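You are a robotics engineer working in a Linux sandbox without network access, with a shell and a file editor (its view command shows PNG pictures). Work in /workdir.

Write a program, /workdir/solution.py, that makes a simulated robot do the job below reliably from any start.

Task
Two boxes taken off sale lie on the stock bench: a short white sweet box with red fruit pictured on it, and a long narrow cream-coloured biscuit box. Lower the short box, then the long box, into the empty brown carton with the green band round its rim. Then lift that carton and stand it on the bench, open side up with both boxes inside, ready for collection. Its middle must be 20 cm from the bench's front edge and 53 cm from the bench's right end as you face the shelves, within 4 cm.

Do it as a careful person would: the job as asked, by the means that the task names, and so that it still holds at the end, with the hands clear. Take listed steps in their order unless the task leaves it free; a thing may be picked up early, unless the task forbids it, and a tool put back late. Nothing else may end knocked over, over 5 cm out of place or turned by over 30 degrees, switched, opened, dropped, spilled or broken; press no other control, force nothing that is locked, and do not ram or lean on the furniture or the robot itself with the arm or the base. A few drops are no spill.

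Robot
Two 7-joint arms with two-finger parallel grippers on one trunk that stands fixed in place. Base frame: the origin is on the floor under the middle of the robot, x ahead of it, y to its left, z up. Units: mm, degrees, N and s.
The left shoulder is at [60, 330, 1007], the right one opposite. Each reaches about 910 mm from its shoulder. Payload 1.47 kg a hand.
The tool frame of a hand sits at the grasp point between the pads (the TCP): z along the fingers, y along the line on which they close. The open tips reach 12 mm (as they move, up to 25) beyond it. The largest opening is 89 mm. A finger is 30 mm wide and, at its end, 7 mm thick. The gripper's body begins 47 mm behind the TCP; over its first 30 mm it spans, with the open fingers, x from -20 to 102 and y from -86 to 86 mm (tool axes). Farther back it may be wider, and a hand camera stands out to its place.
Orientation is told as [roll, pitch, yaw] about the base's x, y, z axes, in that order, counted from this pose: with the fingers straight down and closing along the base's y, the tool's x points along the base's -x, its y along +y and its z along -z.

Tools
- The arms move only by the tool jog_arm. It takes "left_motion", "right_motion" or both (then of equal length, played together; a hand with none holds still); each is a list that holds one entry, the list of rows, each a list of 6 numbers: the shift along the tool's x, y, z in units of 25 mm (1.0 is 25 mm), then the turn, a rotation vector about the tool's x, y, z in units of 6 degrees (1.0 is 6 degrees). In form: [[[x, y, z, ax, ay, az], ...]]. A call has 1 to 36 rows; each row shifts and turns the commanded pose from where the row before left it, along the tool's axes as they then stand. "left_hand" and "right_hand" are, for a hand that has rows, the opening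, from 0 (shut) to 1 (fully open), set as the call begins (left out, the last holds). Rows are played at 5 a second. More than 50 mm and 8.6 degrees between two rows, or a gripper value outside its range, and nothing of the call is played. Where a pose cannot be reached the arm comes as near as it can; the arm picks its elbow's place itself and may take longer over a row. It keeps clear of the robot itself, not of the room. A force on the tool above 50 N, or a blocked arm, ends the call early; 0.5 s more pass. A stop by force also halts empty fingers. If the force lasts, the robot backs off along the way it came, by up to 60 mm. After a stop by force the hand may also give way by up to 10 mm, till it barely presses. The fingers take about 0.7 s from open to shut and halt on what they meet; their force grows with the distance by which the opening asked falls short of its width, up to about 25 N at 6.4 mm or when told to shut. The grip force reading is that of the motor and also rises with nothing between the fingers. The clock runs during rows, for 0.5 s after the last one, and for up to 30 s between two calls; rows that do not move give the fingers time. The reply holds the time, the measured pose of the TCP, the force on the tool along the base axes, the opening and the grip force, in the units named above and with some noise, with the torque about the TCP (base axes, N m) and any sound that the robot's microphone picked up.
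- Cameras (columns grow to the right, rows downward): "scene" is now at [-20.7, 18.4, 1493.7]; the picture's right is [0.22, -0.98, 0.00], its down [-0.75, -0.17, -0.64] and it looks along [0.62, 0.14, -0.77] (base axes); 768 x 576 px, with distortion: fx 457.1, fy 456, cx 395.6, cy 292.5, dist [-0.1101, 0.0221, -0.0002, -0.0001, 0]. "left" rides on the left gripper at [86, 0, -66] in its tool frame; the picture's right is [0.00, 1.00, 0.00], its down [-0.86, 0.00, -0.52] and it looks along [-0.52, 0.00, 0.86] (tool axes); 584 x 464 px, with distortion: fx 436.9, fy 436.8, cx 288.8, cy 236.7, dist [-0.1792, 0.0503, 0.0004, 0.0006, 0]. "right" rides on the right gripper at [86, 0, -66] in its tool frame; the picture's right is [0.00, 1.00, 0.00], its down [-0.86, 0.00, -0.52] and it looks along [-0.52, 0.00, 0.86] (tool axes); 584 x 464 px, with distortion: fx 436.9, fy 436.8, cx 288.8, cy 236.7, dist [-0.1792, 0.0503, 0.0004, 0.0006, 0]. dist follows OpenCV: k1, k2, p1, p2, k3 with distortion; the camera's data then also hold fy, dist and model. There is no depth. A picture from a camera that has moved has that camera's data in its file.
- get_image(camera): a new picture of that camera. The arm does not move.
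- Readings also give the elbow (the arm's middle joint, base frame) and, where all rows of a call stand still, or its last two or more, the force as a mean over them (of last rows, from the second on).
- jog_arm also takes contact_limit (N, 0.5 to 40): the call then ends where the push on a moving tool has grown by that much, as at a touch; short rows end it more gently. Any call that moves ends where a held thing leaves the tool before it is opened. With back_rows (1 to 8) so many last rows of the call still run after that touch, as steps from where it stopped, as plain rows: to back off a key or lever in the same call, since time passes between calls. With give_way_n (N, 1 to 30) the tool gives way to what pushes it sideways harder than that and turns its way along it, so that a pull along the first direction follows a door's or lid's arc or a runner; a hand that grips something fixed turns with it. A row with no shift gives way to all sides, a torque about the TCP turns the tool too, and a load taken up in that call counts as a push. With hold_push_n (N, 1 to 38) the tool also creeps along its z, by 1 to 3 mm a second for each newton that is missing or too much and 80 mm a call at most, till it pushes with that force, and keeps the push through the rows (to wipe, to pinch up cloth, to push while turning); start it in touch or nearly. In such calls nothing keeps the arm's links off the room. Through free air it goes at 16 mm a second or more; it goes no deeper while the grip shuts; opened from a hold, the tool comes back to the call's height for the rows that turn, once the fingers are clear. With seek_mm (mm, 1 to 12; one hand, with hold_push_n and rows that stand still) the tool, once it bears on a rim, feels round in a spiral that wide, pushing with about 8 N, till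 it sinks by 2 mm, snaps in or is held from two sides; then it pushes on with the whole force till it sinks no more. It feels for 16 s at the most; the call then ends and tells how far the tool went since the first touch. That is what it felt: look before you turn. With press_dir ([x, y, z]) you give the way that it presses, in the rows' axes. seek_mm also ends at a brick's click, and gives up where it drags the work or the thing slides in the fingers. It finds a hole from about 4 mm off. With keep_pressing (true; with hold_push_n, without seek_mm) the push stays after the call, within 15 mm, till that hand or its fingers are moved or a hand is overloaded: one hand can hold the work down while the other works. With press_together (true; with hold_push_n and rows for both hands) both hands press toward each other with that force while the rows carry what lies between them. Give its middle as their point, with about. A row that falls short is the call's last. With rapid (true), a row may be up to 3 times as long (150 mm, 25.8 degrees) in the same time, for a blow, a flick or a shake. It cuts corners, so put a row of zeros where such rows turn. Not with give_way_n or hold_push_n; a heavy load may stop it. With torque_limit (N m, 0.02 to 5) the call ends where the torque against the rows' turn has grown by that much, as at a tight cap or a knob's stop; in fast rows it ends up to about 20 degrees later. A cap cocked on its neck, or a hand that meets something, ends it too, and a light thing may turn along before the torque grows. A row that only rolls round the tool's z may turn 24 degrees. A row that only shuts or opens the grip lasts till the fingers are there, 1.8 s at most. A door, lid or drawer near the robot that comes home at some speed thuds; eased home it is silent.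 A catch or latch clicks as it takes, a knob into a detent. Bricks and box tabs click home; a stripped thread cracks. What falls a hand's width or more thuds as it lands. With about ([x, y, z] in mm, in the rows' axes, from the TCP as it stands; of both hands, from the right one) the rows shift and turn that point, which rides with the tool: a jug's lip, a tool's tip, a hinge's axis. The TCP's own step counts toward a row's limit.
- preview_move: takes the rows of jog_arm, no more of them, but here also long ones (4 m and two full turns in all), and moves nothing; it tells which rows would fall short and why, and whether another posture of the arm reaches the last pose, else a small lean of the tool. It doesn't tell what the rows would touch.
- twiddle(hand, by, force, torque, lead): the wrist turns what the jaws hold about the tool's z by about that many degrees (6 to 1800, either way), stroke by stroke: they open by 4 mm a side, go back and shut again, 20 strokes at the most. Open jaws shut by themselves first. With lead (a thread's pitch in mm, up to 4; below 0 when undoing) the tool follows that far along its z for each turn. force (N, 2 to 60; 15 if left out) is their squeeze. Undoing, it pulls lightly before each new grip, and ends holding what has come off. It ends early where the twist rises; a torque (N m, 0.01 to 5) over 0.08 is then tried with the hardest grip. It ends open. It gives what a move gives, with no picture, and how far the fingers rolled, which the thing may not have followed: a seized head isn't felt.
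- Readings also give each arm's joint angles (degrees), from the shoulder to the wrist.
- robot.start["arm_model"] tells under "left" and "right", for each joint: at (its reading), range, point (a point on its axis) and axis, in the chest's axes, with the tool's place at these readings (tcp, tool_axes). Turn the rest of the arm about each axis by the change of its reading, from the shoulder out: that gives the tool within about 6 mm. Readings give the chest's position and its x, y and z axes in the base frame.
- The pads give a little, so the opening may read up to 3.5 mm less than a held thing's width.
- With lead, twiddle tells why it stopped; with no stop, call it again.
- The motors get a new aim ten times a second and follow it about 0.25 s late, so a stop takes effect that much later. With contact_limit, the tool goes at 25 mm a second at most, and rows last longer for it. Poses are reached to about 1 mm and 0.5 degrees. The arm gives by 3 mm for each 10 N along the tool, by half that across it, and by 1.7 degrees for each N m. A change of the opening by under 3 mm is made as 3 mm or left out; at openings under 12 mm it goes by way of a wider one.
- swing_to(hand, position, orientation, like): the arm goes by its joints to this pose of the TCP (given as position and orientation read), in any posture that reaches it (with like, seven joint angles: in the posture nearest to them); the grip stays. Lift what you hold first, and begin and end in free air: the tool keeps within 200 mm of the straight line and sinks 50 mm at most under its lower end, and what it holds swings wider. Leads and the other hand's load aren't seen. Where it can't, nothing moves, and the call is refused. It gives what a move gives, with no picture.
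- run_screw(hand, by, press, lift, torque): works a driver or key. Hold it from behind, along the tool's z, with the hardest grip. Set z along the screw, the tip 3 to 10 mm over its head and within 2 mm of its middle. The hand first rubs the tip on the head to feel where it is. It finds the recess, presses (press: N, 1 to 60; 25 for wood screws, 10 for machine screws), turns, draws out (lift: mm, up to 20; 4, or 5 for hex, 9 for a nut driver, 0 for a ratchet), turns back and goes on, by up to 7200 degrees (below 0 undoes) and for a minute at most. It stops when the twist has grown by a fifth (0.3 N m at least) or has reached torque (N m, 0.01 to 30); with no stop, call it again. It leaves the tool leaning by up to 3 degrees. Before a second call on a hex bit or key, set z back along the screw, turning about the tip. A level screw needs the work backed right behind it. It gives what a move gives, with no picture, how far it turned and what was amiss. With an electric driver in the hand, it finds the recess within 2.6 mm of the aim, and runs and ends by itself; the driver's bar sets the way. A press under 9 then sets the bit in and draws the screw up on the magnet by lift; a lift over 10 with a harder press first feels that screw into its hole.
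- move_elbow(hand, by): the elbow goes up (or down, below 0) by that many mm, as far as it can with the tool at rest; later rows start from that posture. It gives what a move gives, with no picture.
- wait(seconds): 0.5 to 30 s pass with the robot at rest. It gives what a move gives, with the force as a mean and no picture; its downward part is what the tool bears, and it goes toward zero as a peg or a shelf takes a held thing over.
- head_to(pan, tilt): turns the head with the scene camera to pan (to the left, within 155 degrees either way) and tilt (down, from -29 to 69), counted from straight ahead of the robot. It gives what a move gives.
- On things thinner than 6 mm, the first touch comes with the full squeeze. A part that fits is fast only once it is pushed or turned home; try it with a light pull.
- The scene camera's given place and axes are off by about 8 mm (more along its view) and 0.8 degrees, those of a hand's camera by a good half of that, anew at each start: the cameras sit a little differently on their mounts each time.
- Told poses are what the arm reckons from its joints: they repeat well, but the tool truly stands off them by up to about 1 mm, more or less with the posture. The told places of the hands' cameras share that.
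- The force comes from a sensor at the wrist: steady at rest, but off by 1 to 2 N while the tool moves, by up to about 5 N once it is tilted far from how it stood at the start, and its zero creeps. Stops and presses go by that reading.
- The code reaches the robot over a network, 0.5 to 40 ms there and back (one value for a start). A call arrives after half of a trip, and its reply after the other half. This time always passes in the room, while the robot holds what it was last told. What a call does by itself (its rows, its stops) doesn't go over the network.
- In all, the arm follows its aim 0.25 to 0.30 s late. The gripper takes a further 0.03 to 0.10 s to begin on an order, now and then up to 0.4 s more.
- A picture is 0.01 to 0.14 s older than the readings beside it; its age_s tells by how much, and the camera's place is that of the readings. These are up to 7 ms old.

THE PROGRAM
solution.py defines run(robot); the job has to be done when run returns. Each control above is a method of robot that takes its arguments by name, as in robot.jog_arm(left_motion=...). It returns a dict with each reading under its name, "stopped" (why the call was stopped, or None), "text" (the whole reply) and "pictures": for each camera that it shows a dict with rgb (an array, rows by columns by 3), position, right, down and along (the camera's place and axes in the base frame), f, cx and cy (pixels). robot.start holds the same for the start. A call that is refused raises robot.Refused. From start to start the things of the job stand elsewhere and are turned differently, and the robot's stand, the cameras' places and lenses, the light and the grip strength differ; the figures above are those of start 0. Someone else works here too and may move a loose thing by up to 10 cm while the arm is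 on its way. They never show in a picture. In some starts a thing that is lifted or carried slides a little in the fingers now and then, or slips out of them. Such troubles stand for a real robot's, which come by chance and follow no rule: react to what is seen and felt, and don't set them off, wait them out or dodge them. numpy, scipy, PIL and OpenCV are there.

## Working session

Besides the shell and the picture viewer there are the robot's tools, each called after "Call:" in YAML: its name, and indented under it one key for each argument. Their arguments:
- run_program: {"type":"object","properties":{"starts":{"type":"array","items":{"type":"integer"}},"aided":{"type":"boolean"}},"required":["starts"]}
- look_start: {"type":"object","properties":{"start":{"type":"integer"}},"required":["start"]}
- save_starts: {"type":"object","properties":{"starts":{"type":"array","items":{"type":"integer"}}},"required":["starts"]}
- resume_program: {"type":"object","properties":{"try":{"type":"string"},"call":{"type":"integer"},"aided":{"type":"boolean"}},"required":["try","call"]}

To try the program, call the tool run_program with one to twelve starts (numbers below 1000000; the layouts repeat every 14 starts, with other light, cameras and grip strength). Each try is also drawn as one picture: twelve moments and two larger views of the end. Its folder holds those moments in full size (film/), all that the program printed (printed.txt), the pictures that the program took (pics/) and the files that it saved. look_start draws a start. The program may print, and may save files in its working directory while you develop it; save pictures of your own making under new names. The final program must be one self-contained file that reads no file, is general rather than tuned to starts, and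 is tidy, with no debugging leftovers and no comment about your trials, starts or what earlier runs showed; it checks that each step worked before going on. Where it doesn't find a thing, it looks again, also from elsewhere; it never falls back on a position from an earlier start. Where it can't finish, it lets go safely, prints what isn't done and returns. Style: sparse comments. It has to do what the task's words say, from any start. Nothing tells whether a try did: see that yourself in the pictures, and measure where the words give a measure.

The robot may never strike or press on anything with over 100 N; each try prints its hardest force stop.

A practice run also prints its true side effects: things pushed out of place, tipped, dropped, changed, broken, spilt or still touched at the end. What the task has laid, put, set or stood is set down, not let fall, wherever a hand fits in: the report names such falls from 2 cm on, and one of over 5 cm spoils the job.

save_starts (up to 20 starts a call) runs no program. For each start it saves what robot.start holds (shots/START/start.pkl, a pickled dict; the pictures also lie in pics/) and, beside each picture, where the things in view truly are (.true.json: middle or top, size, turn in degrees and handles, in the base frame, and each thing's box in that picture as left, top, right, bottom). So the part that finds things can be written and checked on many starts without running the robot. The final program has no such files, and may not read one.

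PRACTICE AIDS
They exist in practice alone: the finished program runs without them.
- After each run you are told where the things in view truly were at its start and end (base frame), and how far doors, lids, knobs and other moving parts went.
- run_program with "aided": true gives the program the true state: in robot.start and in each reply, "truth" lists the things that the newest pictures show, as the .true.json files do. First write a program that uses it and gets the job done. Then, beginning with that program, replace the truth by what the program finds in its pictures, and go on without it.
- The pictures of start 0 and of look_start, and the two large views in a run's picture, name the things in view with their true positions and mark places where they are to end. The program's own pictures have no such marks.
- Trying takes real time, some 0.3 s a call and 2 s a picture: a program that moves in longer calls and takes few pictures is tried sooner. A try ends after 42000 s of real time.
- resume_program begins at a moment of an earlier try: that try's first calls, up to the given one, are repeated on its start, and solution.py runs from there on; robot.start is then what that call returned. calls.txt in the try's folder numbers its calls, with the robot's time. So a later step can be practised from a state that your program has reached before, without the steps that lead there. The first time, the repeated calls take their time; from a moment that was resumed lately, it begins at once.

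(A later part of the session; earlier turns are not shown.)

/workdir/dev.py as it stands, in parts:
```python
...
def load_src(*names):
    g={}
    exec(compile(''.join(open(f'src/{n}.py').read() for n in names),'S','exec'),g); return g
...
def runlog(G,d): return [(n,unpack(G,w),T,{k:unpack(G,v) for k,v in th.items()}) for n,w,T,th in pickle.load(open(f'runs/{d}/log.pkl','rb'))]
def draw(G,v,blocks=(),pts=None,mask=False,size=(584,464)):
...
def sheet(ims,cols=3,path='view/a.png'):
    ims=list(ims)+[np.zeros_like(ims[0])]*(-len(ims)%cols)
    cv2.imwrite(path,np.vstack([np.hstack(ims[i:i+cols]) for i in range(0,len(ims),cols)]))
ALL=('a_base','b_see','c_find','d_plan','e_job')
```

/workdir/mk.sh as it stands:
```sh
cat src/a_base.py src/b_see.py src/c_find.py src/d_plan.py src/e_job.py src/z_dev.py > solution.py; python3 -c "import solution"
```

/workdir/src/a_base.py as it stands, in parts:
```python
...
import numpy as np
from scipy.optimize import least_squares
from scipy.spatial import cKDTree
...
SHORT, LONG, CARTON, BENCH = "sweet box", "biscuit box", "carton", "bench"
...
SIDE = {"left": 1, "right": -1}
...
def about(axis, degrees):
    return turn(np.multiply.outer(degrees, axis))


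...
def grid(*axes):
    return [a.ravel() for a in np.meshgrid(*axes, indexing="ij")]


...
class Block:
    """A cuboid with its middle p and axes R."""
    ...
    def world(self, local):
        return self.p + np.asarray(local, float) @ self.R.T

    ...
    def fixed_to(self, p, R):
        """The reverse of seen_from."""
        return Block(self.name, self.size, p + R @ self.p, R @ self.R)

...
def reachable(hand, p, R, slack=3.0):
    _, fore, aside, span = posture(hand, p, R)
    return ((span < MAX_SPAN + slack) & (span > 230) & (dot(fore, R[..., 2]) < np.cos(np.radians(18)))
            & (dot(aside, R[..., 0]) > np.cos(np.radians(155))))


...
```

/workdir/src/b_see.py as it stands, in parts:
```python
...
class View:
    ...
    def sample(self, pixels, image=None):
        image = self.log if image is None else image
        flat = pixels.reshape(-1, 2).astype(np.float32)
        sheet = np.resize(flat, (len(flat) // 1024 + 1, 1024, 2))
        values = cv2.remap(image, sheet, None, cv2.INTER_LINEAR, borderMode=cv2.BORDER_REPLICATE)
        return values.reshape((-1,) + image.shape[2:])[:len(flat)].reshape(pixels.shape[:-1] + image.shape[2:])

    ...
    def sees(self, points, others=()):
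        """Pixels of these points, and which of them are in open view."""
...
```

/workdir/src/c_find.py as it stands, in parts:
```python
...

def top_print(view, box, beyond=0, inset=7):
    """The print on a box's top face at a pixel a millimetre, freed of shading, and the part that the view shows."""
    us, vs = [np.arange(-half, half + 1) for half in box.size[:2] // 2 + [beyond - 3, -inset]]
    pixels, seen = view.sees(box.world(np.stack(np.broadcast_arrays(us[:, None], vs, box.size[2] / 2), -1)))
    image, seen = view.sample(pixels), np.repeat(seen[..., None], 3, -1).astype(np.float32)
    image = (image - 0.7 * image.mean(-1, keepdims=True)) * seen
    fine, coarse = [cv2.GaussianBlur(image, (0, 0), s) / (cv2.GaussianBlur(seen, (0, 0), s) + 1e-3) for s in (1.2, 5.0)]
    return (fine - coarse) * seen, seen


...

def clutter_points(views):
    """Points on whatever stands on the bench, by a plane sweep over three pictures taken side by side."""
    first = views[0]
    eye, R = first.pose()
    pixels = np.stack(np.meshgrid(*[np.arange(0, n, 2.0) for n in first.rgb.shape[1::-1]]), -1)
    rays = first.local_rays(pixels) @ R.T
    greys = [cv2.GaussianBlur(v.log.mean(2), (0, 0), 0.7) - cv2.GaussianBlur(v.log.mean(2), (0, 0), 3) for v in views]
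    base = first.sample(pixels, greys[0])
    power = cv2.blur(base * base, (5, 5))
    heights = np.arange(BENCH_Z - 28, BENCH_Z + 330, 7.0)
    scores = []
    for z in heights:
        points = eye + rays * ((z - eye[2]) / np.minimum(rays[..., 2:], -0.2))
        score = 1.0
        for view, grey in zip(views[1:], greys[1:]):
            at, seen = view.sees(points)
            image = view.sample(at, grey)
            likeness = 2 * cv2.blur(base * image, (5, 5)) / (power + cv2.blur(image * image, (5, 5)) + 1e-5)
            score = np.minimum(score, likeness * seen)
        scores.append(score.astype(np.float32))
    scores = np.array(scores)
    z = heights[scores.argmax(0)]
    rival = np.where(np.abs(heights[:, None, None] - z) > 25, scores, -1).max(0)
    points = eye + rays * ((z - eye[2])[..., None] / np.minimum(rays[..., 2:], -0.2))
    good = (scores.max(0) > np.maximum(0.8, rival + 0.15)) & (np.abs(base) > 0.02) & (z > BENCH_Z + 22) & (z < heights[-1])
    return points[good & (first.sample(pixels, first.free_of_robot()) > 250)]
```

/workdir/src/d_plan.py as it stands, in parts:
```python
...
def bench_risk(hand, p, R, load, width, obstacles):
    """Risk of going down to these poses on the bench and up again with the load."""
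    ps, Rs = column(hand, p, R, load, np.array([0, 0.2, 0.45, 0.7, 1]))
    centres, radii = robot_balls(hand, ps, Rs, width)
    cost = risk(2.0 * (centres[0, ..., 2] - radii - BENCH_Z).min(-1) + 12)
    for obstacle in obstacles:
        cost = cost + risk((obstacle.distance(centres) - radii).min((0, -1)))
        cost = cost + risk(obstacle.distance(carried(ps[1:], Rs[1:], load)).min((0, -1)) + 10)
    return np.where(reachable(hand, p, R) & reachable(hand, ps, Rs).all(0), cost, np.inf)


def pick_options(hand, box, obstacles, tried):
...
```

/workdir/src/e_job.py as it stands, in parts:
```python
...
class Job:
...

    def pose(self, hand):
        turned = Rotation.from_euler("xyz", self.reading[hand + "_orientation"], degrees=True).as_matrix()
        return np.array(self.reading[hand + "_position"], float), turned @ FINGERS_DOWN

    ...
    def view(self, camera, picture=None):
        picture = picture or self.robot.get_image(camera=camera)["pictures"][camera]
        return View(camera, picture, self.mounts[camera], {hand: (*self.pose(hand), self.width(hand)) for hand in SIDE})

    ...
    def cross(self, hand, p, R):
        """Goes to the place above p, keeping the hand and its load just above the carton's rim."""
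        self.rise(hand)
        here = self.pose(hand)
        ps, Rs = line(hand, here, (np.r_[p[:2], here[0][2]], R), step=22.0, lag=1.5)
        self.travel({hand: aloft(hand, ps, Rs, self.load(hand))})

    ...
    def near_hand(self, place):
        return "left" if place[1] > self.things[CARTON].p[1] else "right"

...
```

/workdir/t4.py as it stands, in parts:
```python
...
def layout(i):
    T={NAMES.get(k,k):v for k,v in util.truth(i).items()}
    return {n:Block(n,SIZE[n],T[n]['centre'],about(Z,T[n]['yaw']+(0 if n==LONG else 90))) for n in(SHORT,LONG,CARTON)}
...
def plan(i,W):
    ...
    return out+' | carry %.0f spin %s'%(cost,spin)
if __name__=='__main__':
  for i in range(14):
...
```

```bash
cd /workdir && cat > ed.py <<'EOF'
def sub(path,old,new):
    s=open(path).read(); assert s.count(old)==1,(path,old,s.count(old)); open(path,'w').write(s.replace(old,new))
def between(path,a,b,new):
    s=open(path).read(); i=s.index(a); j=s.index(b,i); open(path,'w').write(s[:i]+new+s[j:])
A,B,C,D,E,ZD='src/a_base.py','src/b_see.py','src/c_find.py','src/d_plan.py','src/e_job.py','src/z_dev.py'
EOF
python3 - <<'EOF'
from ed import *
sub(D,'''    return np.where(reachable(hand, p, R) & reachable(hand, ps, Rs).all(0), cost, np.inf)

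''','''    clear_of_other_arm = SIDE[hand] * p[..., 1] > -200
    return np.where(reachable(hand, p, R) & reachable(hand, ps, Rs).all(0) & clear_of_other_arm, cost, np.inf)

''')
sub(E,'''"left" if place[1] > self.things[CARTON].p[1] else "right"''','''"left" if place[1] > np.clip(self.things[CARTON].p[1], -120, 120) else "right"''')
EOF
python3 -c "
from t4 import *
print(plan(10,layout(10)))" && sh mk.sh
```

```text
 | r pick  32 p 0 s  0 r28 place  87 uv[-66. -18.]   90 | l pick   1 p 0 s  0 r 0 (inf>81) ASIDE [504. 185.] 90 | r pick   2 p 8 s  0 r 0 place  24 uv[42.  0.]  -90 | carry 4 spin 0.0
```

Call:
run_program:
  starts: [10,9,12,14]
  aided: true

```text
start 10: the program ran to its end; ended at 331 s after 180 calls; force stops 0; side effects: none; picture: runs/018_start10/film.png
truly, at the start (base frame, mm): haw sweet box middle [708.0, -330.0, 805.0], turned 102.0 degrees; green-banded carton middle [663.0, -132.0, 900.0], turned -91.0 degrees; cream biscuit box middle [504.0, 345.0, 803.0], turned 175.0 degrees; stock bench top [768.0, -50.0, 780.0], turned -90.0 degrees
truly, at the end (base frame, mm): haw sweet box middle [550.0, -188.0, 810.0]; green-banded carton middle [609.0, -200.0, 900.0], turned -91.0 degrees; cream biscuit box middle [647.0, -199.0, 808.0]; stock bench top [768.0, -50.0, 780.0], turned -90.0 degrees; surface spray trigger middle [698.0, 610.0, 1005.0], turned to -0.0 degrees (shut 0.0, open 20.0); front flap of the carton of toast middle [799.0, -575.0, 1086.0], turned to 9.0 degrees (shut -90.0, open 60.0)
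truly, parts that move: front flap of the carton of toast turns from -90 (shut) to 60 (open) degrees: 9 at the start, 9 to 9 on the way, 9 at the end; surface spray trigger turns from 0 (shut) to 20 (open) degrees: -0 at the start, -0 to -0 on the way, -0 at the end; left flap of the carton of toast turns from -90 (shut) to 60 (open) degrees: 5 at the start, 5 to 5 on the way, 5 at the end; right bench cupboard door turns from 0 (shut) to 108 (open) degrees: 0 at the start, 0 to 0 on the way, 0 at the end; left bench cupboard door turns from 0 (shut) to 108 (open) degrees: 0 at the start, 0 to 0 on the way, 0 at the end; print key slides from 0 (shut) to 4 (open) mm: -0 at the start, -0 to -0 on the way, -0 at the end; printer power switch slides from 0 (shut) to 14 (open) mm: 14 at the start, 14 to 14 on the way, 14 at the end; printer lid turns from 0 (shut) to 105 (open) degrees: -0 at the start, -0 to -0 on the way, -0 at the end
Looking again: the biscuit box needs a better grip
Done: both boxes lie in the carton, and it stands ready for collection.

start 9: the program ran to its end; ended at 239 s after 131 calls; force stops 0; side effects: none; picture: runs/018_start9/film.png
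truly, at the start (base frame, mm): haw sweet box middle [517.0, -416.0, 805.0], turned 179.0 degrees; green-banded carton middle [589.0, -94.0, 900.0], turned 153.0 degrees; cream biscuit box middle [499.0, 211.0, 803.0], turned -158.0 degrees; stock bench top [768.0, -100.0, 780.0], turned -90.0 degrees
truly, at the end (base frame, mm): haw sweet box middle [627.0, -204.0, 810.0]; green-banded carton middle [610.0, -251.0, 900.0], turned 153.0 degrees; cream biscuit box middle [586.0, -292.0, 808.0]; stock bench top [768.0, -100.0, 780.0], turned -90.0 degrees; surface spray trigger middle [698.0, 560.0, 1005.0], turned to -0.0 degrees (shut 0.0, open 20.0)
truly, parts that move: surface spray trigger turns from 0 (shut) to 20 (open) degrees: -0 at the start, -0 to -0 on the way, -0 at the end; front flap of the carton of toast turns from -90 (shut) to 60 (open) degrees: 9 at the start, 9 to 9 on the way, 9 at the end; right bench cupboard door turns from 0 (shut) to 108 (open) degrees: 0 at the start, 0 to 0 on the way, 0 at the end; print key slides from 0 (shut) to 4 (open) mm: -0 at the start, -0 to -0 on the way, -0 at the end; left bench cupboard door turns from 0 (shut) to 108 (open) degrees: 0 at the start, 0 to 0 on the way, 0 at the end; top drawer slides from 0 (shut) to 475 (open) mm: 0 at the start, 0 to 0 on the way, 0 at the end; printer power switch slides from 0 (shut) to 14 (open) mm: 14 at the start, 14 to 14 on the way, 14 at the end; printer lid turns from 0 (shut) to 105 (open) degrees: -0 at the start, -0 to -0 on the way, -0 at the end
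Done: both boxes lie in the carton, and it stands ready for collection.

start 12: the program ran to its end; ended at 220 s after 121 calls; force stops 0; side effects: none; picture: runs/018_start12/film.png
truly, at the start (base frame, mm): haw sweet box middle [767.0, -236.0, 805.0], turned -83.0 degrees; green-banded carton middle [627.0, -10.0, 900.0], turned -12.0 degrees; cream biscuit box middle [507.0, 323.0, 803.0], turned -78.0 degrees; stock bench top [768.0, -50.0, 780.0], turned -90.0 degrees
truly, at the end (base frame, mm): haw sweet box middle [606.0, -247.0, 810.0]; green-banded carton middle [610.0, -202.0, 900.0], turned -12.0 degrees; cream biscuit box middle [621.0, -155.0, 808.0]; stock bench top [768.0, -50.0, 780.0], turned -90.0 degrees; surface spray trigger middle [698.0, 610.0, 1005.0], turned to -0.0 degrees (shut 0.0, open 20.0); front flap of the carton of toast middle [799.0, -575.0, 1086.0], turned to 9.0 degrees (shut -90.0, open 60.0)
truly, parts that move: front flap of the carton of toast turns from -90 (shut) to 60 (open) degrees: 9 at the start, 9 to 9 on the way, 9 at the end; surface spray trigger turns from 0 (shut) to 20 (open) degrees: -0 at the start, -0 to -0 on the way, -0 at the end; left flap of the carton of toast turns from -90 (shut) to 60 (open) degrees: 5 at the start, 5 to 5 on the way, 5 at the end; left bench cupboard door turns from 0 (shut) to 108 (open) degrees: 0 at the start, 0 to 0 on the way, 0 at the end; print key slides from 0 (shut) to 4 (open) mm: -0 at the start, -0 to -0 on the way, -0 at the end; printer power switch slides from 0 (shut) to 14 (open) mm: 14 at the start, 14 to 14 on the way, 14 at the end; printer lid turns from 0 (shut) to 105 (open) degrees: -0 at the start, -0 to -0 on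 the way, -0 at the end; top drawer slides from 0 (shut) to 475 (open) mm: 0 at the start, 0 to 0 on the way, 0 at the end
Done: both boxes lie in the carton, and it stands ready for collection.

start 14: the program ran to its end; ended at 285 s after 159 calls; force stops 0; side effects: none; picture: runs/018_start14/film.png
truly, at the start (base frame, mm): haw sweet box middle [726.0, -246.0, 805.0], turned -145.0 degrees; green-banded carton middle [606.0, 53.0, 900.0], turned -164.0 degrees; cream biscuit box middle [557.0, 414.0, 803.0], turned 80.0 degrees; stock bench top [767.0, -50.0, 780.0], turned -90.0 degrees
truly, at the end (base frame, mm): haw sweet box middle [603.0, -147.0, 810.0]; green-banded carton middle [610.0, -201.0, 900.0], turned -164.0 degrees; cream biscuit box middle [622.0, -243.0, 808.0]; stock bench top [767.0, -50.0, 780.0], turned -90.0 degrees; surface spray trigger middle [698.0, 610.0, 1005.0], turned to -0.0 degrees (shut 0.0, open 20.0); front flap of the carton of toast middle [799.0, -575.0, 1086.0], turned to 9.0 degrees (shut -90.0, open 60.0)
truly, parts that move: front flap of the carton of toast turns from -90 (shut) to 60 (open) degrees: 9 at the start, 9 to 9 on the way, 9 at the end; surface spray trigger turns from 0 (shut) to 20 (open) degrees: -0 at the start, -0 to -0 on the way, -0 at the end; left flap of the carton of toast turns from -90 (shut) to 60 (open) degrees: 5 at the start, 5 to 5 on the way, 5 at the end; print key slides from 0 (shut) to 4 (open) mm: -0 at the start, -0 to -0 on the way, -0 at the end; top drawer slides from 0 (shut) to 475 (open) mm: 0 at the start, 0 to 0 on the way, 0 at the end; printer power switch slides from 0 (shut) to 14 (open) mm: 14 at the start, 14 to 14 on the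 way, 14 at the end; printer lid turns from 0 (shut) to 105 (open) degrees: -0 at the start, -0 to -0 on the way, -0 at the end; second drawer slides from 0 (shut) to 475 (open) mm: 0 at the start, 0 to 0 on the way, 0 at the end
Looking again: the fingers missed the biscuit box
Done: both boxes lie in the carton, and it stands ready for collection.
```

```bash
cd /workdir && cat > tr.sh <<'EOF'
for d in "$@"; do echo "== $d"; grep -E "^(held|grasped|down|spot|mishap|inside|plan|rim)|stopped|left the|thud|sound" runs/$d/trace.txt | cut -c1-170; done
EOF
sh tr.sh 018_start10 018_start9 018_start12 018_start14; grep -B12 -A3 "fingers missed" runs/018_start14/trace.txt | cut -c1-200
```

```text
== 018_start10
plan left inf 132.1 176.4 [np.float64(0.0), np.float64(0.0)] 74.0
plan right 32.9 116.6 176.4 [np.float64(8.0), np.float64(0.0)] 83.8
grasped [ 2. -0. -0.] 57.6
held [-2.4  0.  17.4] -> [-4.1  0.  18.4] [ 0.  -1.7 -0. ] q0.79 err [-4.9  1.7  1.8] nan tilt None
spot 93.9 [-66.   6. -90.] 90.0
held [-2.4  0.  17.4] -> [-3.2  0.  18.6] [ 0.  -1.8 -0. ] q0.73 err [-3.1 -3.4  0.3] nan tilt None
spot 93.6 [-66.   6. -90.] 90.0
    #48 t87.5 r [608.0, -124.3, 828.7] [-21.6, 9.2, -94.4] w46.0 g5.9 F[0.9, -0.2, 0.9] stopped in row 4 (right hand): the force on the tool changed by as much 
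down 1.1 [0.6 0.1 1.1]
inside sweet box [156.   59.9  50. ] [ 603.  -120.2  810. ] 85.4 err [-1.  -0.2  0. ] nan tilt None
plan left 0.9 inf 84.2 [np.float64(0.0), np.float64(0.0)] 78.0
plan right inf 50.8 84.2 [np.float64(0.0), np.float64(0.0)] 78.0
grasped [0. 0. 0.] 63.8
held [ 0.  0. 10.] -> [-0.3  0.   8.8] [-0.  -1.7 -0. ] q0.80 err [1.4 0.7 3. ] nan tilt None
spot 267.8 [-66.  -0. -42.] -90.0
mishap the biscuit box needs a better grip
held [ 0.  0. 10.] -> [-0.3  0.   8.8] [-0.  -1.7 -0. ] q0.81 err [1.4 0.7 3.1] nan tilt None
held [ 0.  0. 10.] -> [-2.6 -0.   4.7] [-0. -7. -0.] q0.71 err [ 0.3 -1.3  7.5] nan tilt None
    #95 t170.3 l [506.3, 188.5, 815.9] [0.0, 6.8, -90.2] w49.7 g4.8 F[0.1, 0.3, -0.4] stopped in row 4 (left hand): the force on the tool changed by as much a
down 7.9 [0.5 0.1 7.9]
plan left 0.9 inf 84.2 [np.float64(0.0), np.float64(0.0)] 78.0
plan right 10.8 24.2 84.2 [np.float64(15.0), np.float64(0.0)] 80.5
grasped [1. 0. 0.] 66.7
held [-3.  0. 11.] -> [-2.8 -0.   8.4] [ 0.  -3.5  0. ] q0.81 err [ 0.2 -1.   3.5] nan tilt None
spot 38.6 [ 36.  -0. -92.] -90.0
held [-3.  0. 11.] -> [-3. -0. 11.] [0. 0. 0.] q0.69 err [-1.8 -1.   1.8] nan tilt None
spot 24.2 [ 36.  -0. -92.] -90.0
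    #149 t280.2 r [699.9, -132.5, 820.9] [0.3, 14.8, 88.8] w50.1 g3.4 F[0.6, -0.3, 0.0] stopped in row 4 (right hand): the force on the tool changed by as much 
down 1.5 [-0.2 -0.8  1.5]
inside biscuit box [222.  60.  46.] [ 698.5 -130.1  808. ] 89.1 err [-2.5 -0.1  0. ] nan tilt None
rim 4.001088014022196 0.0 {'left': (array([667. ,  -2.1, 999. ]), 20), 'right': (array([ 662.8, -258.1,  993. ]), 0)}
    #173 t320.6 l [613.7, -71.0, 998.9] [-0.1, 20.0, 179.1] w9.6 g27.7 F[-0.6, 2.0, -0.1] r [608.7, -328.2, 991.9] [-0.2, 0.1, 178.8] w9.2 g27.7 F[-0.2, -1.5, 0.7] stoppe
down [np.float64(0.1999999999999318), np.float64(-0.5)]
== 018_start9
plan left inf 54.6 114.6 [np.float64(0.0), np.float64(0.0)] 74.0
plan right 0.8 54.6 114.6 [np.float64(0.0), np.float64(0.0)] 74.0
grasped [ 3. -0.  0.] 75.7
held [ 0.  0. 12.] -> [ 0. -0. 12.] [0. 0. 0.] q0.88 err [-0.5  0.6 -0.1] nan tilt None
spot 54.6 [ 48.  12. -90.] -90.0
held [ 0.  0. 12.] -> [ 1.  0. 12.] [ 0.  0. -0.] q0.69 err [-0.4 -0.1  0.6] nan tilt None
spot 54.4 [ 48.   6. -90.] -90.0
    #48 t89.7 r [604.4, -46.4, 822.4] [0.1, 0.1, 153.1] w46.0 g4.1 F[-0.2, 0.0, 0.7] stopped in row 4 (right hand): the force on the tool changed by as much 
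down 0.4 [0.1 0.6 0.4]
inside sweet box [ 60. 156.  50.] [602.1 -48.3 810. ] 63.1 err [-3.9 -2.3  0. ] nan tilt None
plan left 6.6 46.4 106.4 [np.float64(0.0), np.float64(-10.0)] 78.0
plan right 49.7 81.9 106.4 [np.float64(15.0), np.float64(-20.0)] 85.3
grasped [0. 0. 0.] 72.0
held [10. -0. 10.] -> [ 6.8 -0.  15. ] [-0.  -8.7  0. ] q0.60 err [ 0.3 -0.2  0.9] nan tilt None
spot 94.4 [ 30.  -0. -42.] -90.0
held [10. -0. 10.] -> [10.7 -0.  22.2] [ 0.   1.8 -0. ] q0.54 err [ 4.9 -1.7 -5.3] nan tilt None
spot 40.6 [-48.   0. -92.] -90.0
held [10. -0. 10.] -> [10.  -0.  18.8] [ 0.  0. -0.] q0.58 err [ 3.5 -2.1 -1.3] nan tilt None
spot 40.2 [-48.   0. -92.] -90.0
    #100 t186.4 l [557.9, -130.4, 821.6] [0.0, 0.0, 152.5] w44.0 g3.0 F[-0.5, 0.1, -0.6] stopped in row 4 (left hand): the force on the tool changed by as much a
down -5.2 [ 0.6  0.1 -5.2]
inside biscuit box [ 63.2 226.   46. ] [ 566.1 -134.2  808. ] 63.6 err [1.1 0.8 0. ] nan tilt None
rim 7.001088014022196 0.0 {'left': (array([ 655.2,   39. , 1003.5]), 35), 'right': (array([ 521.2, -223.8,  993. ]), 0)}
    #124 t228.3 l [675.2, -118.5, 1004.0] [0.3, 34.7, 153.3] w9.6 g27.9 F[1.3, 0.7, -0.2] r [541.3, -381.9, 993.6] [0.0, 0.0, 153.2] w9.2 g27.5 F[-1.0, -0.4, -2.1] stoppe
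down [np.float64(-0.10000000000002274), np.float64(0.20000000000004547)]
== 018_start12
plan left inf 55.8 115.8 [np.float64(0.0), np.float64(0.0)] 74.0
plan right 28.9 61.4 115.8 [np.float64(8.0), np.float64(10.0)] 76.5
grasped [ 1. -0. -0.] 74.0
held [-11.8   0.   11.9] -> [-11.8  -0.   11.9] [-0. -0.  0.] q0.78 err [-1.7  1.2  0.6] nan tilt None
spot 53.9 [-48.  -6. -90.] 90.0
held [-11.8   0.   11.9] -> [-11.8   0.   11.9] [-0. -0.  0.] q0.80 err [ 0.1 -1.9  2.2] nan tilt None
spot 53.8 [-48.  -6. -90.] 90.0
    #48 t91.3 r [612.7, -56.5, 825.1] [-0.1, 8.1, -11.8] w46.4 g3.5 F[0.1, 0.4, -1.4] stopped in row 4 (right hand): the force on the tool changed by as much 
down 1.7 [0.2 0.2 1.7]
inside sweet box [ 58.7 155.7  50. ] [621.  -56.8 810. ] 80.4 err [-1.  -0.8  0. ] nan tilt None
plan left 5.9 45.0 103.7 [np.float64(0.0), np.float64(-10.0)] 78.0
plan right inf 58.7 103.7 [np.float64(0.0), np.float64(0.0)] 78.0
grasped [0. 0. 0.] 80.3
held [10. -0. 10.] -> [10.  -0.  12.5] [ 0. -0.  0.] q0.85 err [ 0.5 -0.4 -0.8] nan tilt None
spot 38.9 [ 48.  -0. -92.] -90.0
held [10. -0. 10.] -> [11. -0. 15.] [0. 0. 0.] q0.58 err [ 0.4 -1.2 -2.6] nan tilt None
spot 38.9 [ 48.   0. -92.] -90.0
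    #90 t170.5 l [625.9, 37.5, 819.3] [0.0, 0.0, 167.9] w50.5 g4.7 F[-0.3, -0.1, -0.5] stopped in row 4 (left hand): the force on the tool changed by as much a
down -3.7 [-0.1 -0.8 -3.7]
inside biscuit box [ 61.3 226.6  46. ] [635.7  34.5 808. ] 76.0 err [-1.3 -1.5  0. ] nan tilt None
rim 4.001088014022196 0.0 {'left': (array([657.3, 133.5, 999. ]), 20), 'right': (array([ 596.1, -155.1,  993. ]), 0)}
    #114 t210.3 l [640.5, -57.5, 999.2] [-0.1, 19.8, 168.3] w9.2 g28.2 F[-0.4, -1.6, -1.1] r [579.7, -345.5, 993.1] [-0.3, 0.2, 168.0] w10.0 g27.9 F[-0.2, 0.7, -1.8] stop
down [np.float64(0.20000000000004547), np.float64(0.10000000000002274)]
== 018_start14
plan left inf 58.2 110.5 [np.float64(0.0), np.float64(0.0)] 74.0
plan right 0.8 51.0 110.5 [np.float64(0.0), np.float64(0.0)] 74.0
grasped [ 2. -0.  0.] 74.0
held [ 0.  0. 12.] -> [ 0.7 -0.  10.8] [ 0.  -1.8 -0. ] q0.80 err [-0.1 -0.4  1.9] nan tilt None
spot 56.6 [ 48.   0. -90.] -90.0
held [ 0.  0. 12.] -> [-3.1  0.  11.8] [-0.  -5.2  0. ] q0.64 err [-3.2 -1.2  0.9] nan tilt None
spot 78.5 [ 54.  -6. -90.] -90.0
    #48 t88.3 r [598.4, 106.0, 823.5] [0.1, 5.2, -164.2] w46.4 g5.4 F[0.2, 0.0, -0.4] stopped in row 4 (right hand): the force on the tool changed by as much 
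down 1.5 [-0.  -0.1  1.5]
inside sweet box [154.4  60.9  50. ] [599.2 105.2 810. ] 14.2 err [ 0.2 -1.8  0. ] nan tilt None
plan left 2.2 35.1 95.1 [np.float64(8.0), np.float64(0.0)] 78.0
plan right inf 52.6 95.1 [np.float64(0.0), np.float64(0.0)] 78.0
mishap the fingers missed the biscuit box
plan left 2.2 35.1 95.1 [np.float64(8.0), np.float64(0.0)] 78.0
plan right inf 52.6 95.1 [np.float64(0.0), np.float64(0.0)] 78.0
grasped [0. 0. 0.] 75.3
held [-1.4  0.   9.9] -> [-1.2 -0.   8.7] [-0. -0.  0.] q0.77 err [-0.  -0.4  2.4] nan tilt None
spot 30.8 [-42.  -0. -92.] 90.0
held [-1.4  0.   9.9] -> [-1.2  0.  11.2] [-0.   1.7  0. ] q0.67 err [ 0.6 -0.3  1.1] nan tilt None
spot 33.0 [-42.   0. -92.] 90.0
    #128 t232.3 l [617.6, 11.1, 819.5] [0.2, 6.1, 15.4] w50.0 g5.0 F[-0.3, 0.3, -0.7] stopped in row 4 (left hand): the force on the tool changed by as much a
down 0.2 [-0.3 -0.6  0.2]
inside biscuit box [225.6  61.9  46. ] [616.7  10.1 808. ] 13.1 err [-0.3 -0.9  0. ] nan tilt None
rim 3.0010880140221965 0.0 {'left': (array([566.4, 194. , 996. ]), 10), 'right': (array([645.8, -90.1, 994.5]), 5)}
    #152 t275.5 l [570.2, -59.9, 996.6] [0.0, 9.8, -164.3] w10.0 g20.1 F[1.1, 0.4, -1.4] r [650.0, -344.0, 995.0] [0.1, 5.0, -164.4] w9.2 g20.0 F[-0.6, 0.3, -1.5] stopped
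down [np.float64(0.39999999999997726), np.float64(0.2999999999999545)]
    #63 t111.2 l [468.1, 472.1, 1297.2] [0.3, 33.6, -170.6] w88.8 g0.2 F[1.3, 0.2, 0.3] 
find carton q0.70 [606.7  52.3 900. ] 105.6 err [ 0.7 -0.7  0. ] -0.4 tilt 0 views 3
find biscuit box q0.85 [556.5 412.8 803. ] 79.6 err [-0.5 -1.2  0. ] -0.4 tilt 0 views 5
clutter 2883
plan left 2.2 35.1 95.1 [np.float64(8.0), np.float64(0.0)] 78.0
plan right inf 52.6 95.1 [np.float64(0.0), np.float64(0.0)] 78.0
    #69 t119.6 l [557.2, 412.2, 1122.0] [0.1, 8.1, -100.2] w78.0 g0.0 F[0.0, 0.5, -0.4] 
    #70 t129.5 l [556.0, 413.6, 886.3] [0.0, 8.0, -100.3] w78.0 g0.0 F[0.1, 0.8, -0.4] 
find biscuit box q0.71 [557.  411.2 803. ] 79.4 err [-0.  -2.8  0. ] -0.6 tilt 0 views 2
    #74 t134.3 l [556.5, 412.3, 812.5] [-0.1, 8.0, -100.7] w78.0 g0.2 F[0.4, 0.7, -0.1] 
    #75 t135.8 l [556.5, 412.3, 812.5] [-0.1, 8.0, -100.7] w48.9 g0.0 F[0.3, 0.7, -0.4] 
    #76 t137.1 l [556.5, 412.3, 812.5] [-0.1, 8.0, -100.7] w45.9 g0.0 F[0.1, 0.6, -0.4] 
mishap the fingers missed the biscuit box
    #77 t138.9 l [556.5, 412.3, 812.5] [-0.1, 8.0, -100.7] w65.9 g0.1 F[0.3, 0.9, -0.5] r [462.2, -370.8, 1258.8] [0.1, -12.1, 75.3] w88.8 g0.1 F[0.3, 0.2, -0.1] 
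    #78 t141.8 l [556.0, 412.3, 1084.3] [-0.1, 8.0, -100.8] w65.9 g0.0 F[0.3, 0.5, -0.9] 
    #79 t143.8 l [460.2, 370.0, 1260.3] [-0.1, -11.8, -75.0] w88.8 g0.0 F[0.5, 0.0, -0.8] r [460.2, -370.1, 1260.4] [0.1, -12.1, 74.8] w88.8 g0.1 F[-0.3, 0.5, 0.0] 
```

View /workdir/runs/018_start10/film.png

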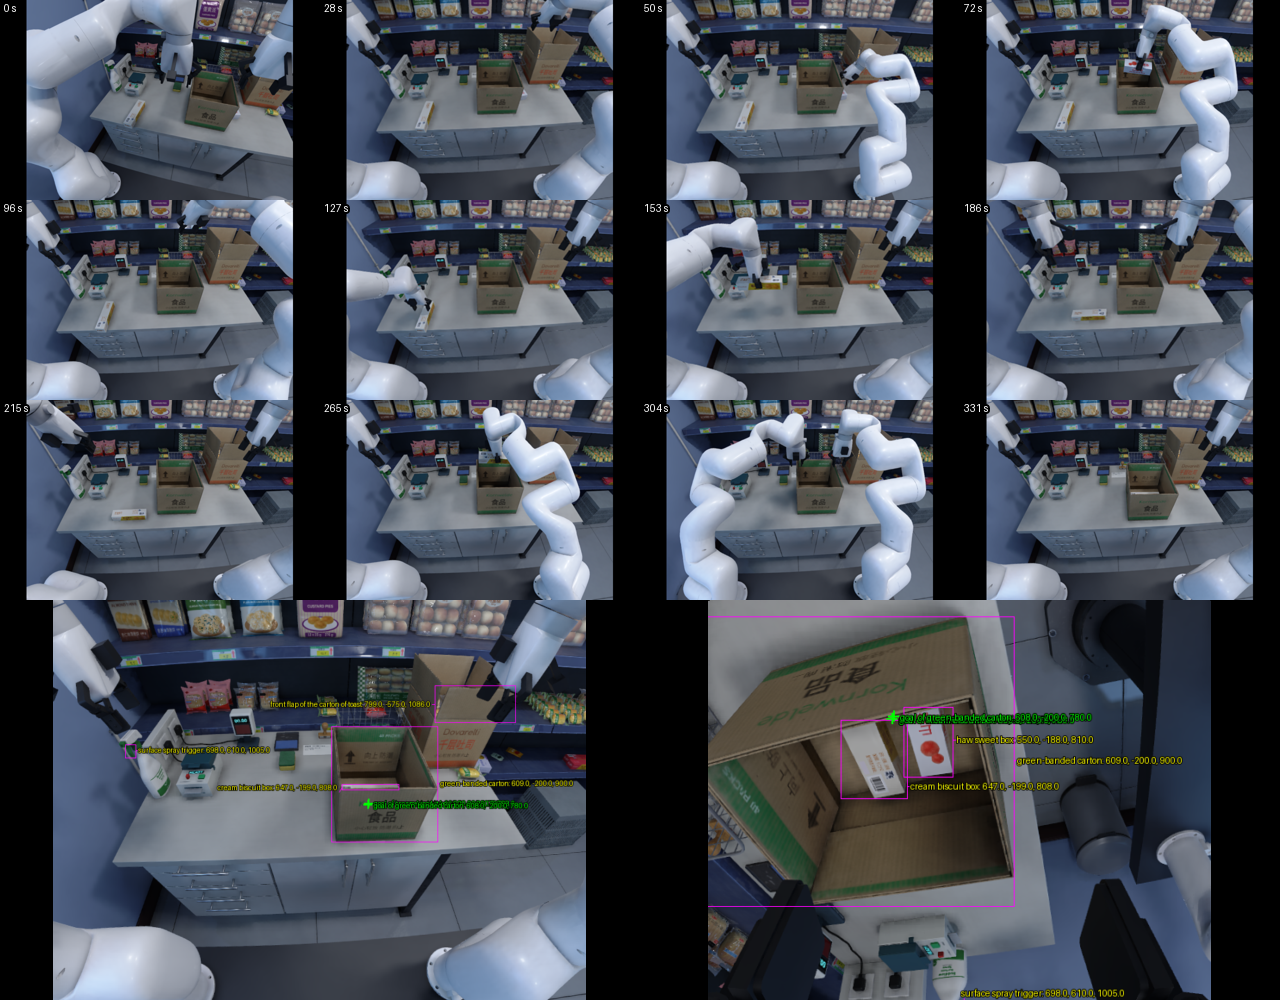

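```bash
cd /workdir && grep -E "find biscuit" runs/018_start14/trace.txt | cut -c1-150; cat > t11.py <<'EOF'
from dev import *
import sys
np.set_printoptions(precision=1,suppress=True)
G=load_src(*ALL)
def cases(ds):
    for d in ds:
        for n,w,T,th in runlog(G,d):
            if w[0]=='grasped': ref=w[3][0]
            if w[0]=='held': yield d,n,ref,w[5][0],w[1],T[w[1].name]['centre']
if __name__=='__main__':
    ims=[]
    for d,n,ref,v,held,tr in cases(['018_start10','018_start9','018_start14']):
        b0,b1=[held.fixed_to(*x.hands[x.camera][:2]) for x in(ref,v)]
        P=[G['top_print'](x,b)[0] for x,b in((ref,b0),(v,b1))]
        P=[cv2.resize(np.clip(128+p[-120:].transpose(1,0,2)[...,::-1]*600,0,255).astype(np.uint8),(300,116)) for p in P]
        a=np.hstack([draw(G,ref,[],size=(292,232)),draw(G,v,[],size=(292,232)),np.vstack(P)])
        cv2.putText(a,'%s %d'%(d[4:],n),(5,20),0,.6,(0,255,255),2); ims.append(a)
    sheet(ims,2)
EOF
python3 t11.py
```

```text
find biscuit box q0.79 [556.7 412.4 803. ] 79.5 err [-0.3 -1.6  0. ] -0.5 tilt 0 views 7
find biscuit box q0.85 [556.5 412.8 803. ] 79.6 err [-0.5 -1.2  0. ] -0.4 tilt 0 views 5
find biscuit box q0.71 [557.  411.2 803. ] 79.4 err [-0.  -2.8  0. ] -0.6 tilt 0 views 2
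find biscuit box q0.79 [469.4 417.4 803. ] 78.2 err [ 0.4 -1.6  0. ] 0.2 tilt 0 views 7
find biscuit box q0.83 [469.1 417.6 803. ] 78.1 err [ 0.1 -1.4  0. ] 0.1 tilt 0 views 5
find biscuit box q0.65 [469.4 416.7 803. ] 78.0 err [ 0.4 -2.3  0. ] -0.0 tilt 0 views 2
```

View /workdir/view/a.png

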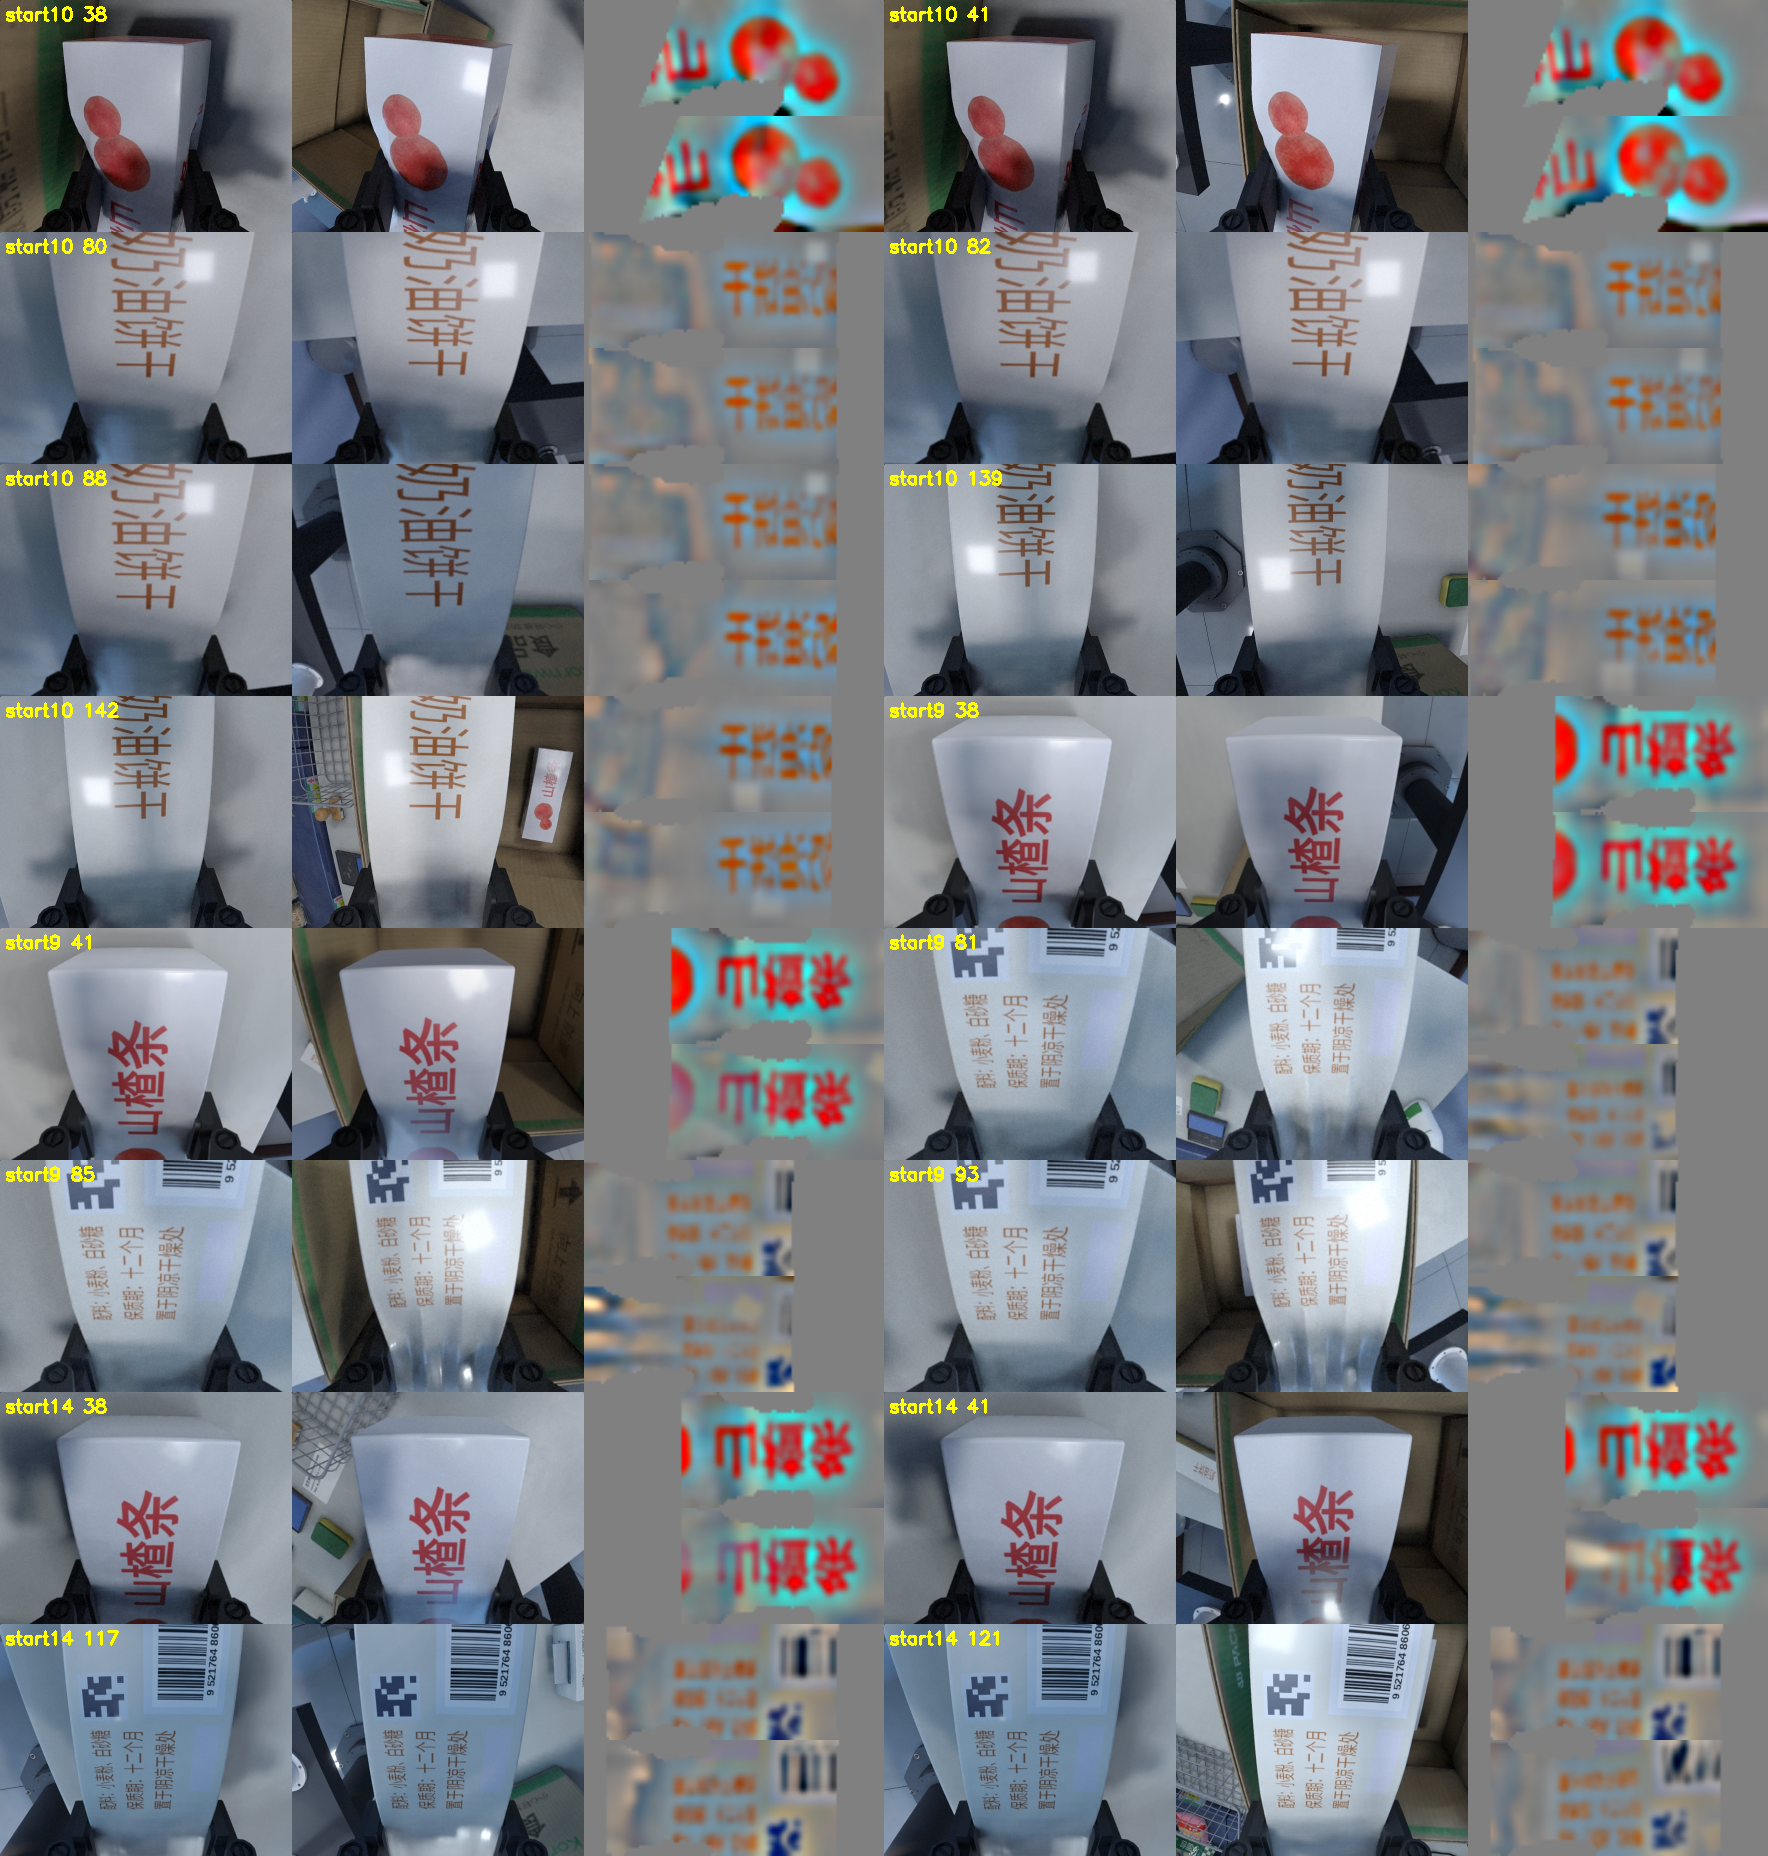

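```bash
cd /workdir && python3 - <<'EOF'
from ed import *
between(C,'def top_print','def clutter_points','''def top_print(view, box, cell, beyond=0):
    """The print on a box's top face, laid flat and freed of shading, and the part of it that the view shows."""
    us, vs = [np.arange(-half, half + 1) * cell for half in (box.size[:2] / 2 - [3, 7]) // cell + [beyond, 0]]
    pixels, seen = view.sees(box.world(np.stack(np.broadcast_arrays(us[:, None], vs, box.size[2] / 2), -1)))
    image, seen = view.sample(pixels, view.soft), np.repeat(seen[..., None], 3, -1).astype(np.float32)
    image = (image - 0.6 * image.mean(-1, keepdims=True)) * seen
    fine, coarse = [cv2.GaussianBlur(image, (0, 0), s) / (cv2.GaussianBlur(seen, (0, 0), s) + 1e-3) for s in (0.9, 3.0)]
    return np.tanh((fine - coarse) / 0.06) * seen, seen


def match_print(view, box, pattern, cell, reach):
    """The likeness of the print in the view to a known one, for each lengthwise shift of the box by so many cells."""
    known, shown = pattern
    image, seen = [np.pad(a, ((0, 0), (3, 3), (0, 0))) for a in top_print(view, box, cell, reach)]
    both, here, there = [cv2.matchTemplate(a, b, cv2.TM_CCORR) for a, b in ((image, known), (image ** 2, shown), (seen, known ** 2))]
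    floor = 0.1 * min((image ** 2).sum(), (known ** 2).sum()) + 10
    return np.arange(-reach, reach + 1) * cell, (both / np.sqrt((here + floor) * (there + floor))).max(1)


def fit_held(first, view, held, slip):
    """How far a box has slid along the pads and turned between them since the first view of its holding hand."""
    patterns = {cell: top_print(first, held.fixed_to(*first.tool), cell) for cell in (1.5, 0.7)}

    def scores(along, drop, angle, cell, reach):
        shifts, likeness = match_print(view, slipped(held, (along, drop, angle)).fixed_to(*view.tool), patterns[cell], cell, reach)
        return along + shifts, likeness - 0.004 * np.abs(along + shifts) - 0.001 * (abs(drop) + abs(angle))

    rough = []
    for drop, angle in zip(*grid(np.arange(-4, 25, 4.0), np.arange(-48, 49, 6.0))):
        along, score = scores(0.0, drop, angle, 1.5, 24)
        rough.append((score.max(), along[score.argmax()], drop, angle))
    fits = [minimize(lambda x: -scores(*x, 0.7, 0)[1][0], start, method="Nelder-Mead",
                     options=dict(initial_simplex=start + 2.0 * np.eye(4, 3), xatol=0.3, fatol=0.003, maxfev=80))
            for start in (np.array(slip, float), np.array(max(rough)[1:]))]
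    best = fits[1] if fits[1].fun < fits[0].fun - 0.04 else fits[0]
    return best.x, -best.fun


def slipped(held, slip):
    along, drop, angle = slip
    shift = along * held.R[:, 0] + drop * np.cross(held.R[:, 0], Y)
    return Block(held.name, held.size, about(Y, angle) @ (held.p + shift), about(Y, angle) @ held.R)


''')
sub(A,'import least_squares','import least_squares, minimize')
sub(B,'''+ 12)

    def pose''','''+ 12)
        self.soft = cv2.GaussianBlur(self.log, (0, 0), 1.8)
        self.tool = hands.get(camera, ())[:2]

    def pose''')
EOF
cat > t12.py <<'EOF'
from t11 import *
def old():
    ref=None
    for n,w,T,th in runlog(G,'017_start10'):
        if w[0]=='held' and n==184: ref,held=w[5][0],w[1]
        if w[0]=='held' and n>184: yield '017_start10',n,ref,w[5][0],held,T[held.name]['centre']
import itertools
last=None
for d,n,ref,v,held,tr in itertools.chain(cases(sys.argv[1:] or ['018_start10','018_start9','018_start12','018_start14']),old()):
    if ref is not last: slip=np.zeros(3)
    last=ref; t=time.time()
    slip,q=G['fit_held'](ref,v,held,slip)
    b=G['slipped'](held,slip).fixed_to(*v.tool); b0=held.fixed_to(*v.tool)
    print(d,n,held.name[:5],slip,'q%.2f'%q,'err',(b.p-tr)@b.R,'nom',(b0.p-tr)@b0.R,'%.1fs'%(time.time()-t))
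EOF
python3 t12.py
```

```text
018_start10 38 sweet [ 0.6  0.3 -0. ] q0.69 err [-2.1  2.6  2.7] nom [-2.6  2.4  3. ] 1.3s
018_start10 41 sweet [ 0.5  0.9 -2.8] q0.59 err [-3.3  2.8  1.5] nom [-2.8  2.4  2.5] 1.6s
018_start10 80 biscu [ 0.4  0.  -0.3] q0.81 err [1.9 0.8 1.8] nom [1.6 0.8 1.8] 2.1s
018_start10 82 biscu [ 0.3  0.1 -0.2] q0.81 err [1.9 0.8 1.8] nom [1.6 0.8 1.9] 1.9s
018_start10 88 biscu [0.5 0.9 0.1] q0.76 err [ 2.  -0.3  1.4] nom [ 1.5 -0.3  2.3] 1.8s
018_start10 139 biscu [ 0.5  0.9 -0.4] q0.84 err [-0.  -0.6  0. ] nom [-0.4 -0.6  0.9] 2.6s
018_start10 142 biscu [-0.1  0.7  0.9] q0.69 err [ 1.1 -1.1  1.6] nom [ 1.  -1.1  2.3] 1.9s
018_start9 38 sweet [ 0.9 -0.8 -0.1] q0.89 err [ 0.2 -0.5  0.7] nom [-0.6 -0.5 -0.1] 1.3s
018_start9 41 sweet [ 0.1 -0.  -0.9] q0.78 err [-1.4 -0.3  0.6] nom [-1.3 -0.3  0.6] 1.5s
018_start9 81 biscu [-0.5  5.5 -5.5] q0.67 err [ 1.   0.3 -0.3] nom [2.9 0.3 5.9] 2.0s
018_start9 85 biscu [-0.5  6.6 -4.5] q0.50 err [ 1.7  0.8 -1.1] nom [3.4 0.8 6.1] 1.9s
018_start9 93 biscu [-0.7  7.2 -4.1] q0.53 err [ 1.7 -0.1 -1.3] nom [ 3.5 -0.1  6.4] 1.8s
018_start12 38 sweet [-0.3  0.4 -0.3] q0.82 err [-1.7  1.5  0.4] nom [-1.3  1.5  0.8] 1.2s
018_start12 41 sweet [-0.2  0.9  1.1] q0.75 err [-0.6  1.7  1.3] nom [-0.7  1.7  2.3] 1.3s
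018_start12 80 biscu [ 0.2  1.4 -0.1] q0.85 err [-0.3 -0.4  0.4] nom [-0.5 -0.4  1.7] 2.4s
018_start12 83 biscu [ 0.8  3.  -1.3] q0.67 err [-0.1 -1.1 -1. ] nom [-0.6 -1.1  2.3] 2.0s
018_start14 38 sweet [ 0.8 -0.1 -0.8] q0.83 err [ 0.5 -0.   0.8] nom [-0.2 -0.   0.7] 1.5s
018_start14 41 sweet [ 1.3  0.1 -0.5] q0.70 err [ 1.2 -0.2  1.4] nom [-0.  -0.2  1.5] 1.4s
018_start14 117 biscu [-0.1  0.5  0.5] q0.85 err [-0.5 -0.1  0.7] nom [-0.4 -0.1  1.2] 1.8s
018_start14 121 biscu [-0.8  0.2 -1.2] q0.59 err [-2.   0.6  2.1] nom [-1.   0.6  2.3] 2.6s
017_start10 188 biscu [ -0.9   2.4 -43.9] q0.64 err [-0.2  1.6 -0.9] nom [14.1  1.6 11.7] 2.7s
017_start10 193 biscu [ -0.5   3.3 -43.7] q0.60 err [-0.2  0.7 -0.5] nom [14.6  0.7 12.8] 2.1s
017_start10 200 biscu [ -0.    6.2 -48.2] q0.51 err [ 1.4  0.4 -2.2] nom [18.1  0.4 13.2] 2.2s
017_start10 205 biscu [ -0.1   6.3 -47.8] q0.57 err [ 0.8  0.9 -2.8] nom [17.2  0.9 13.2] 2.0s
017_start10 228 biscu [ -0.9   3.8 -18.4] q0.52 err [ 2.5  0.9 -3.7] nom [7.4 0.9 4.8] 2.0s
```

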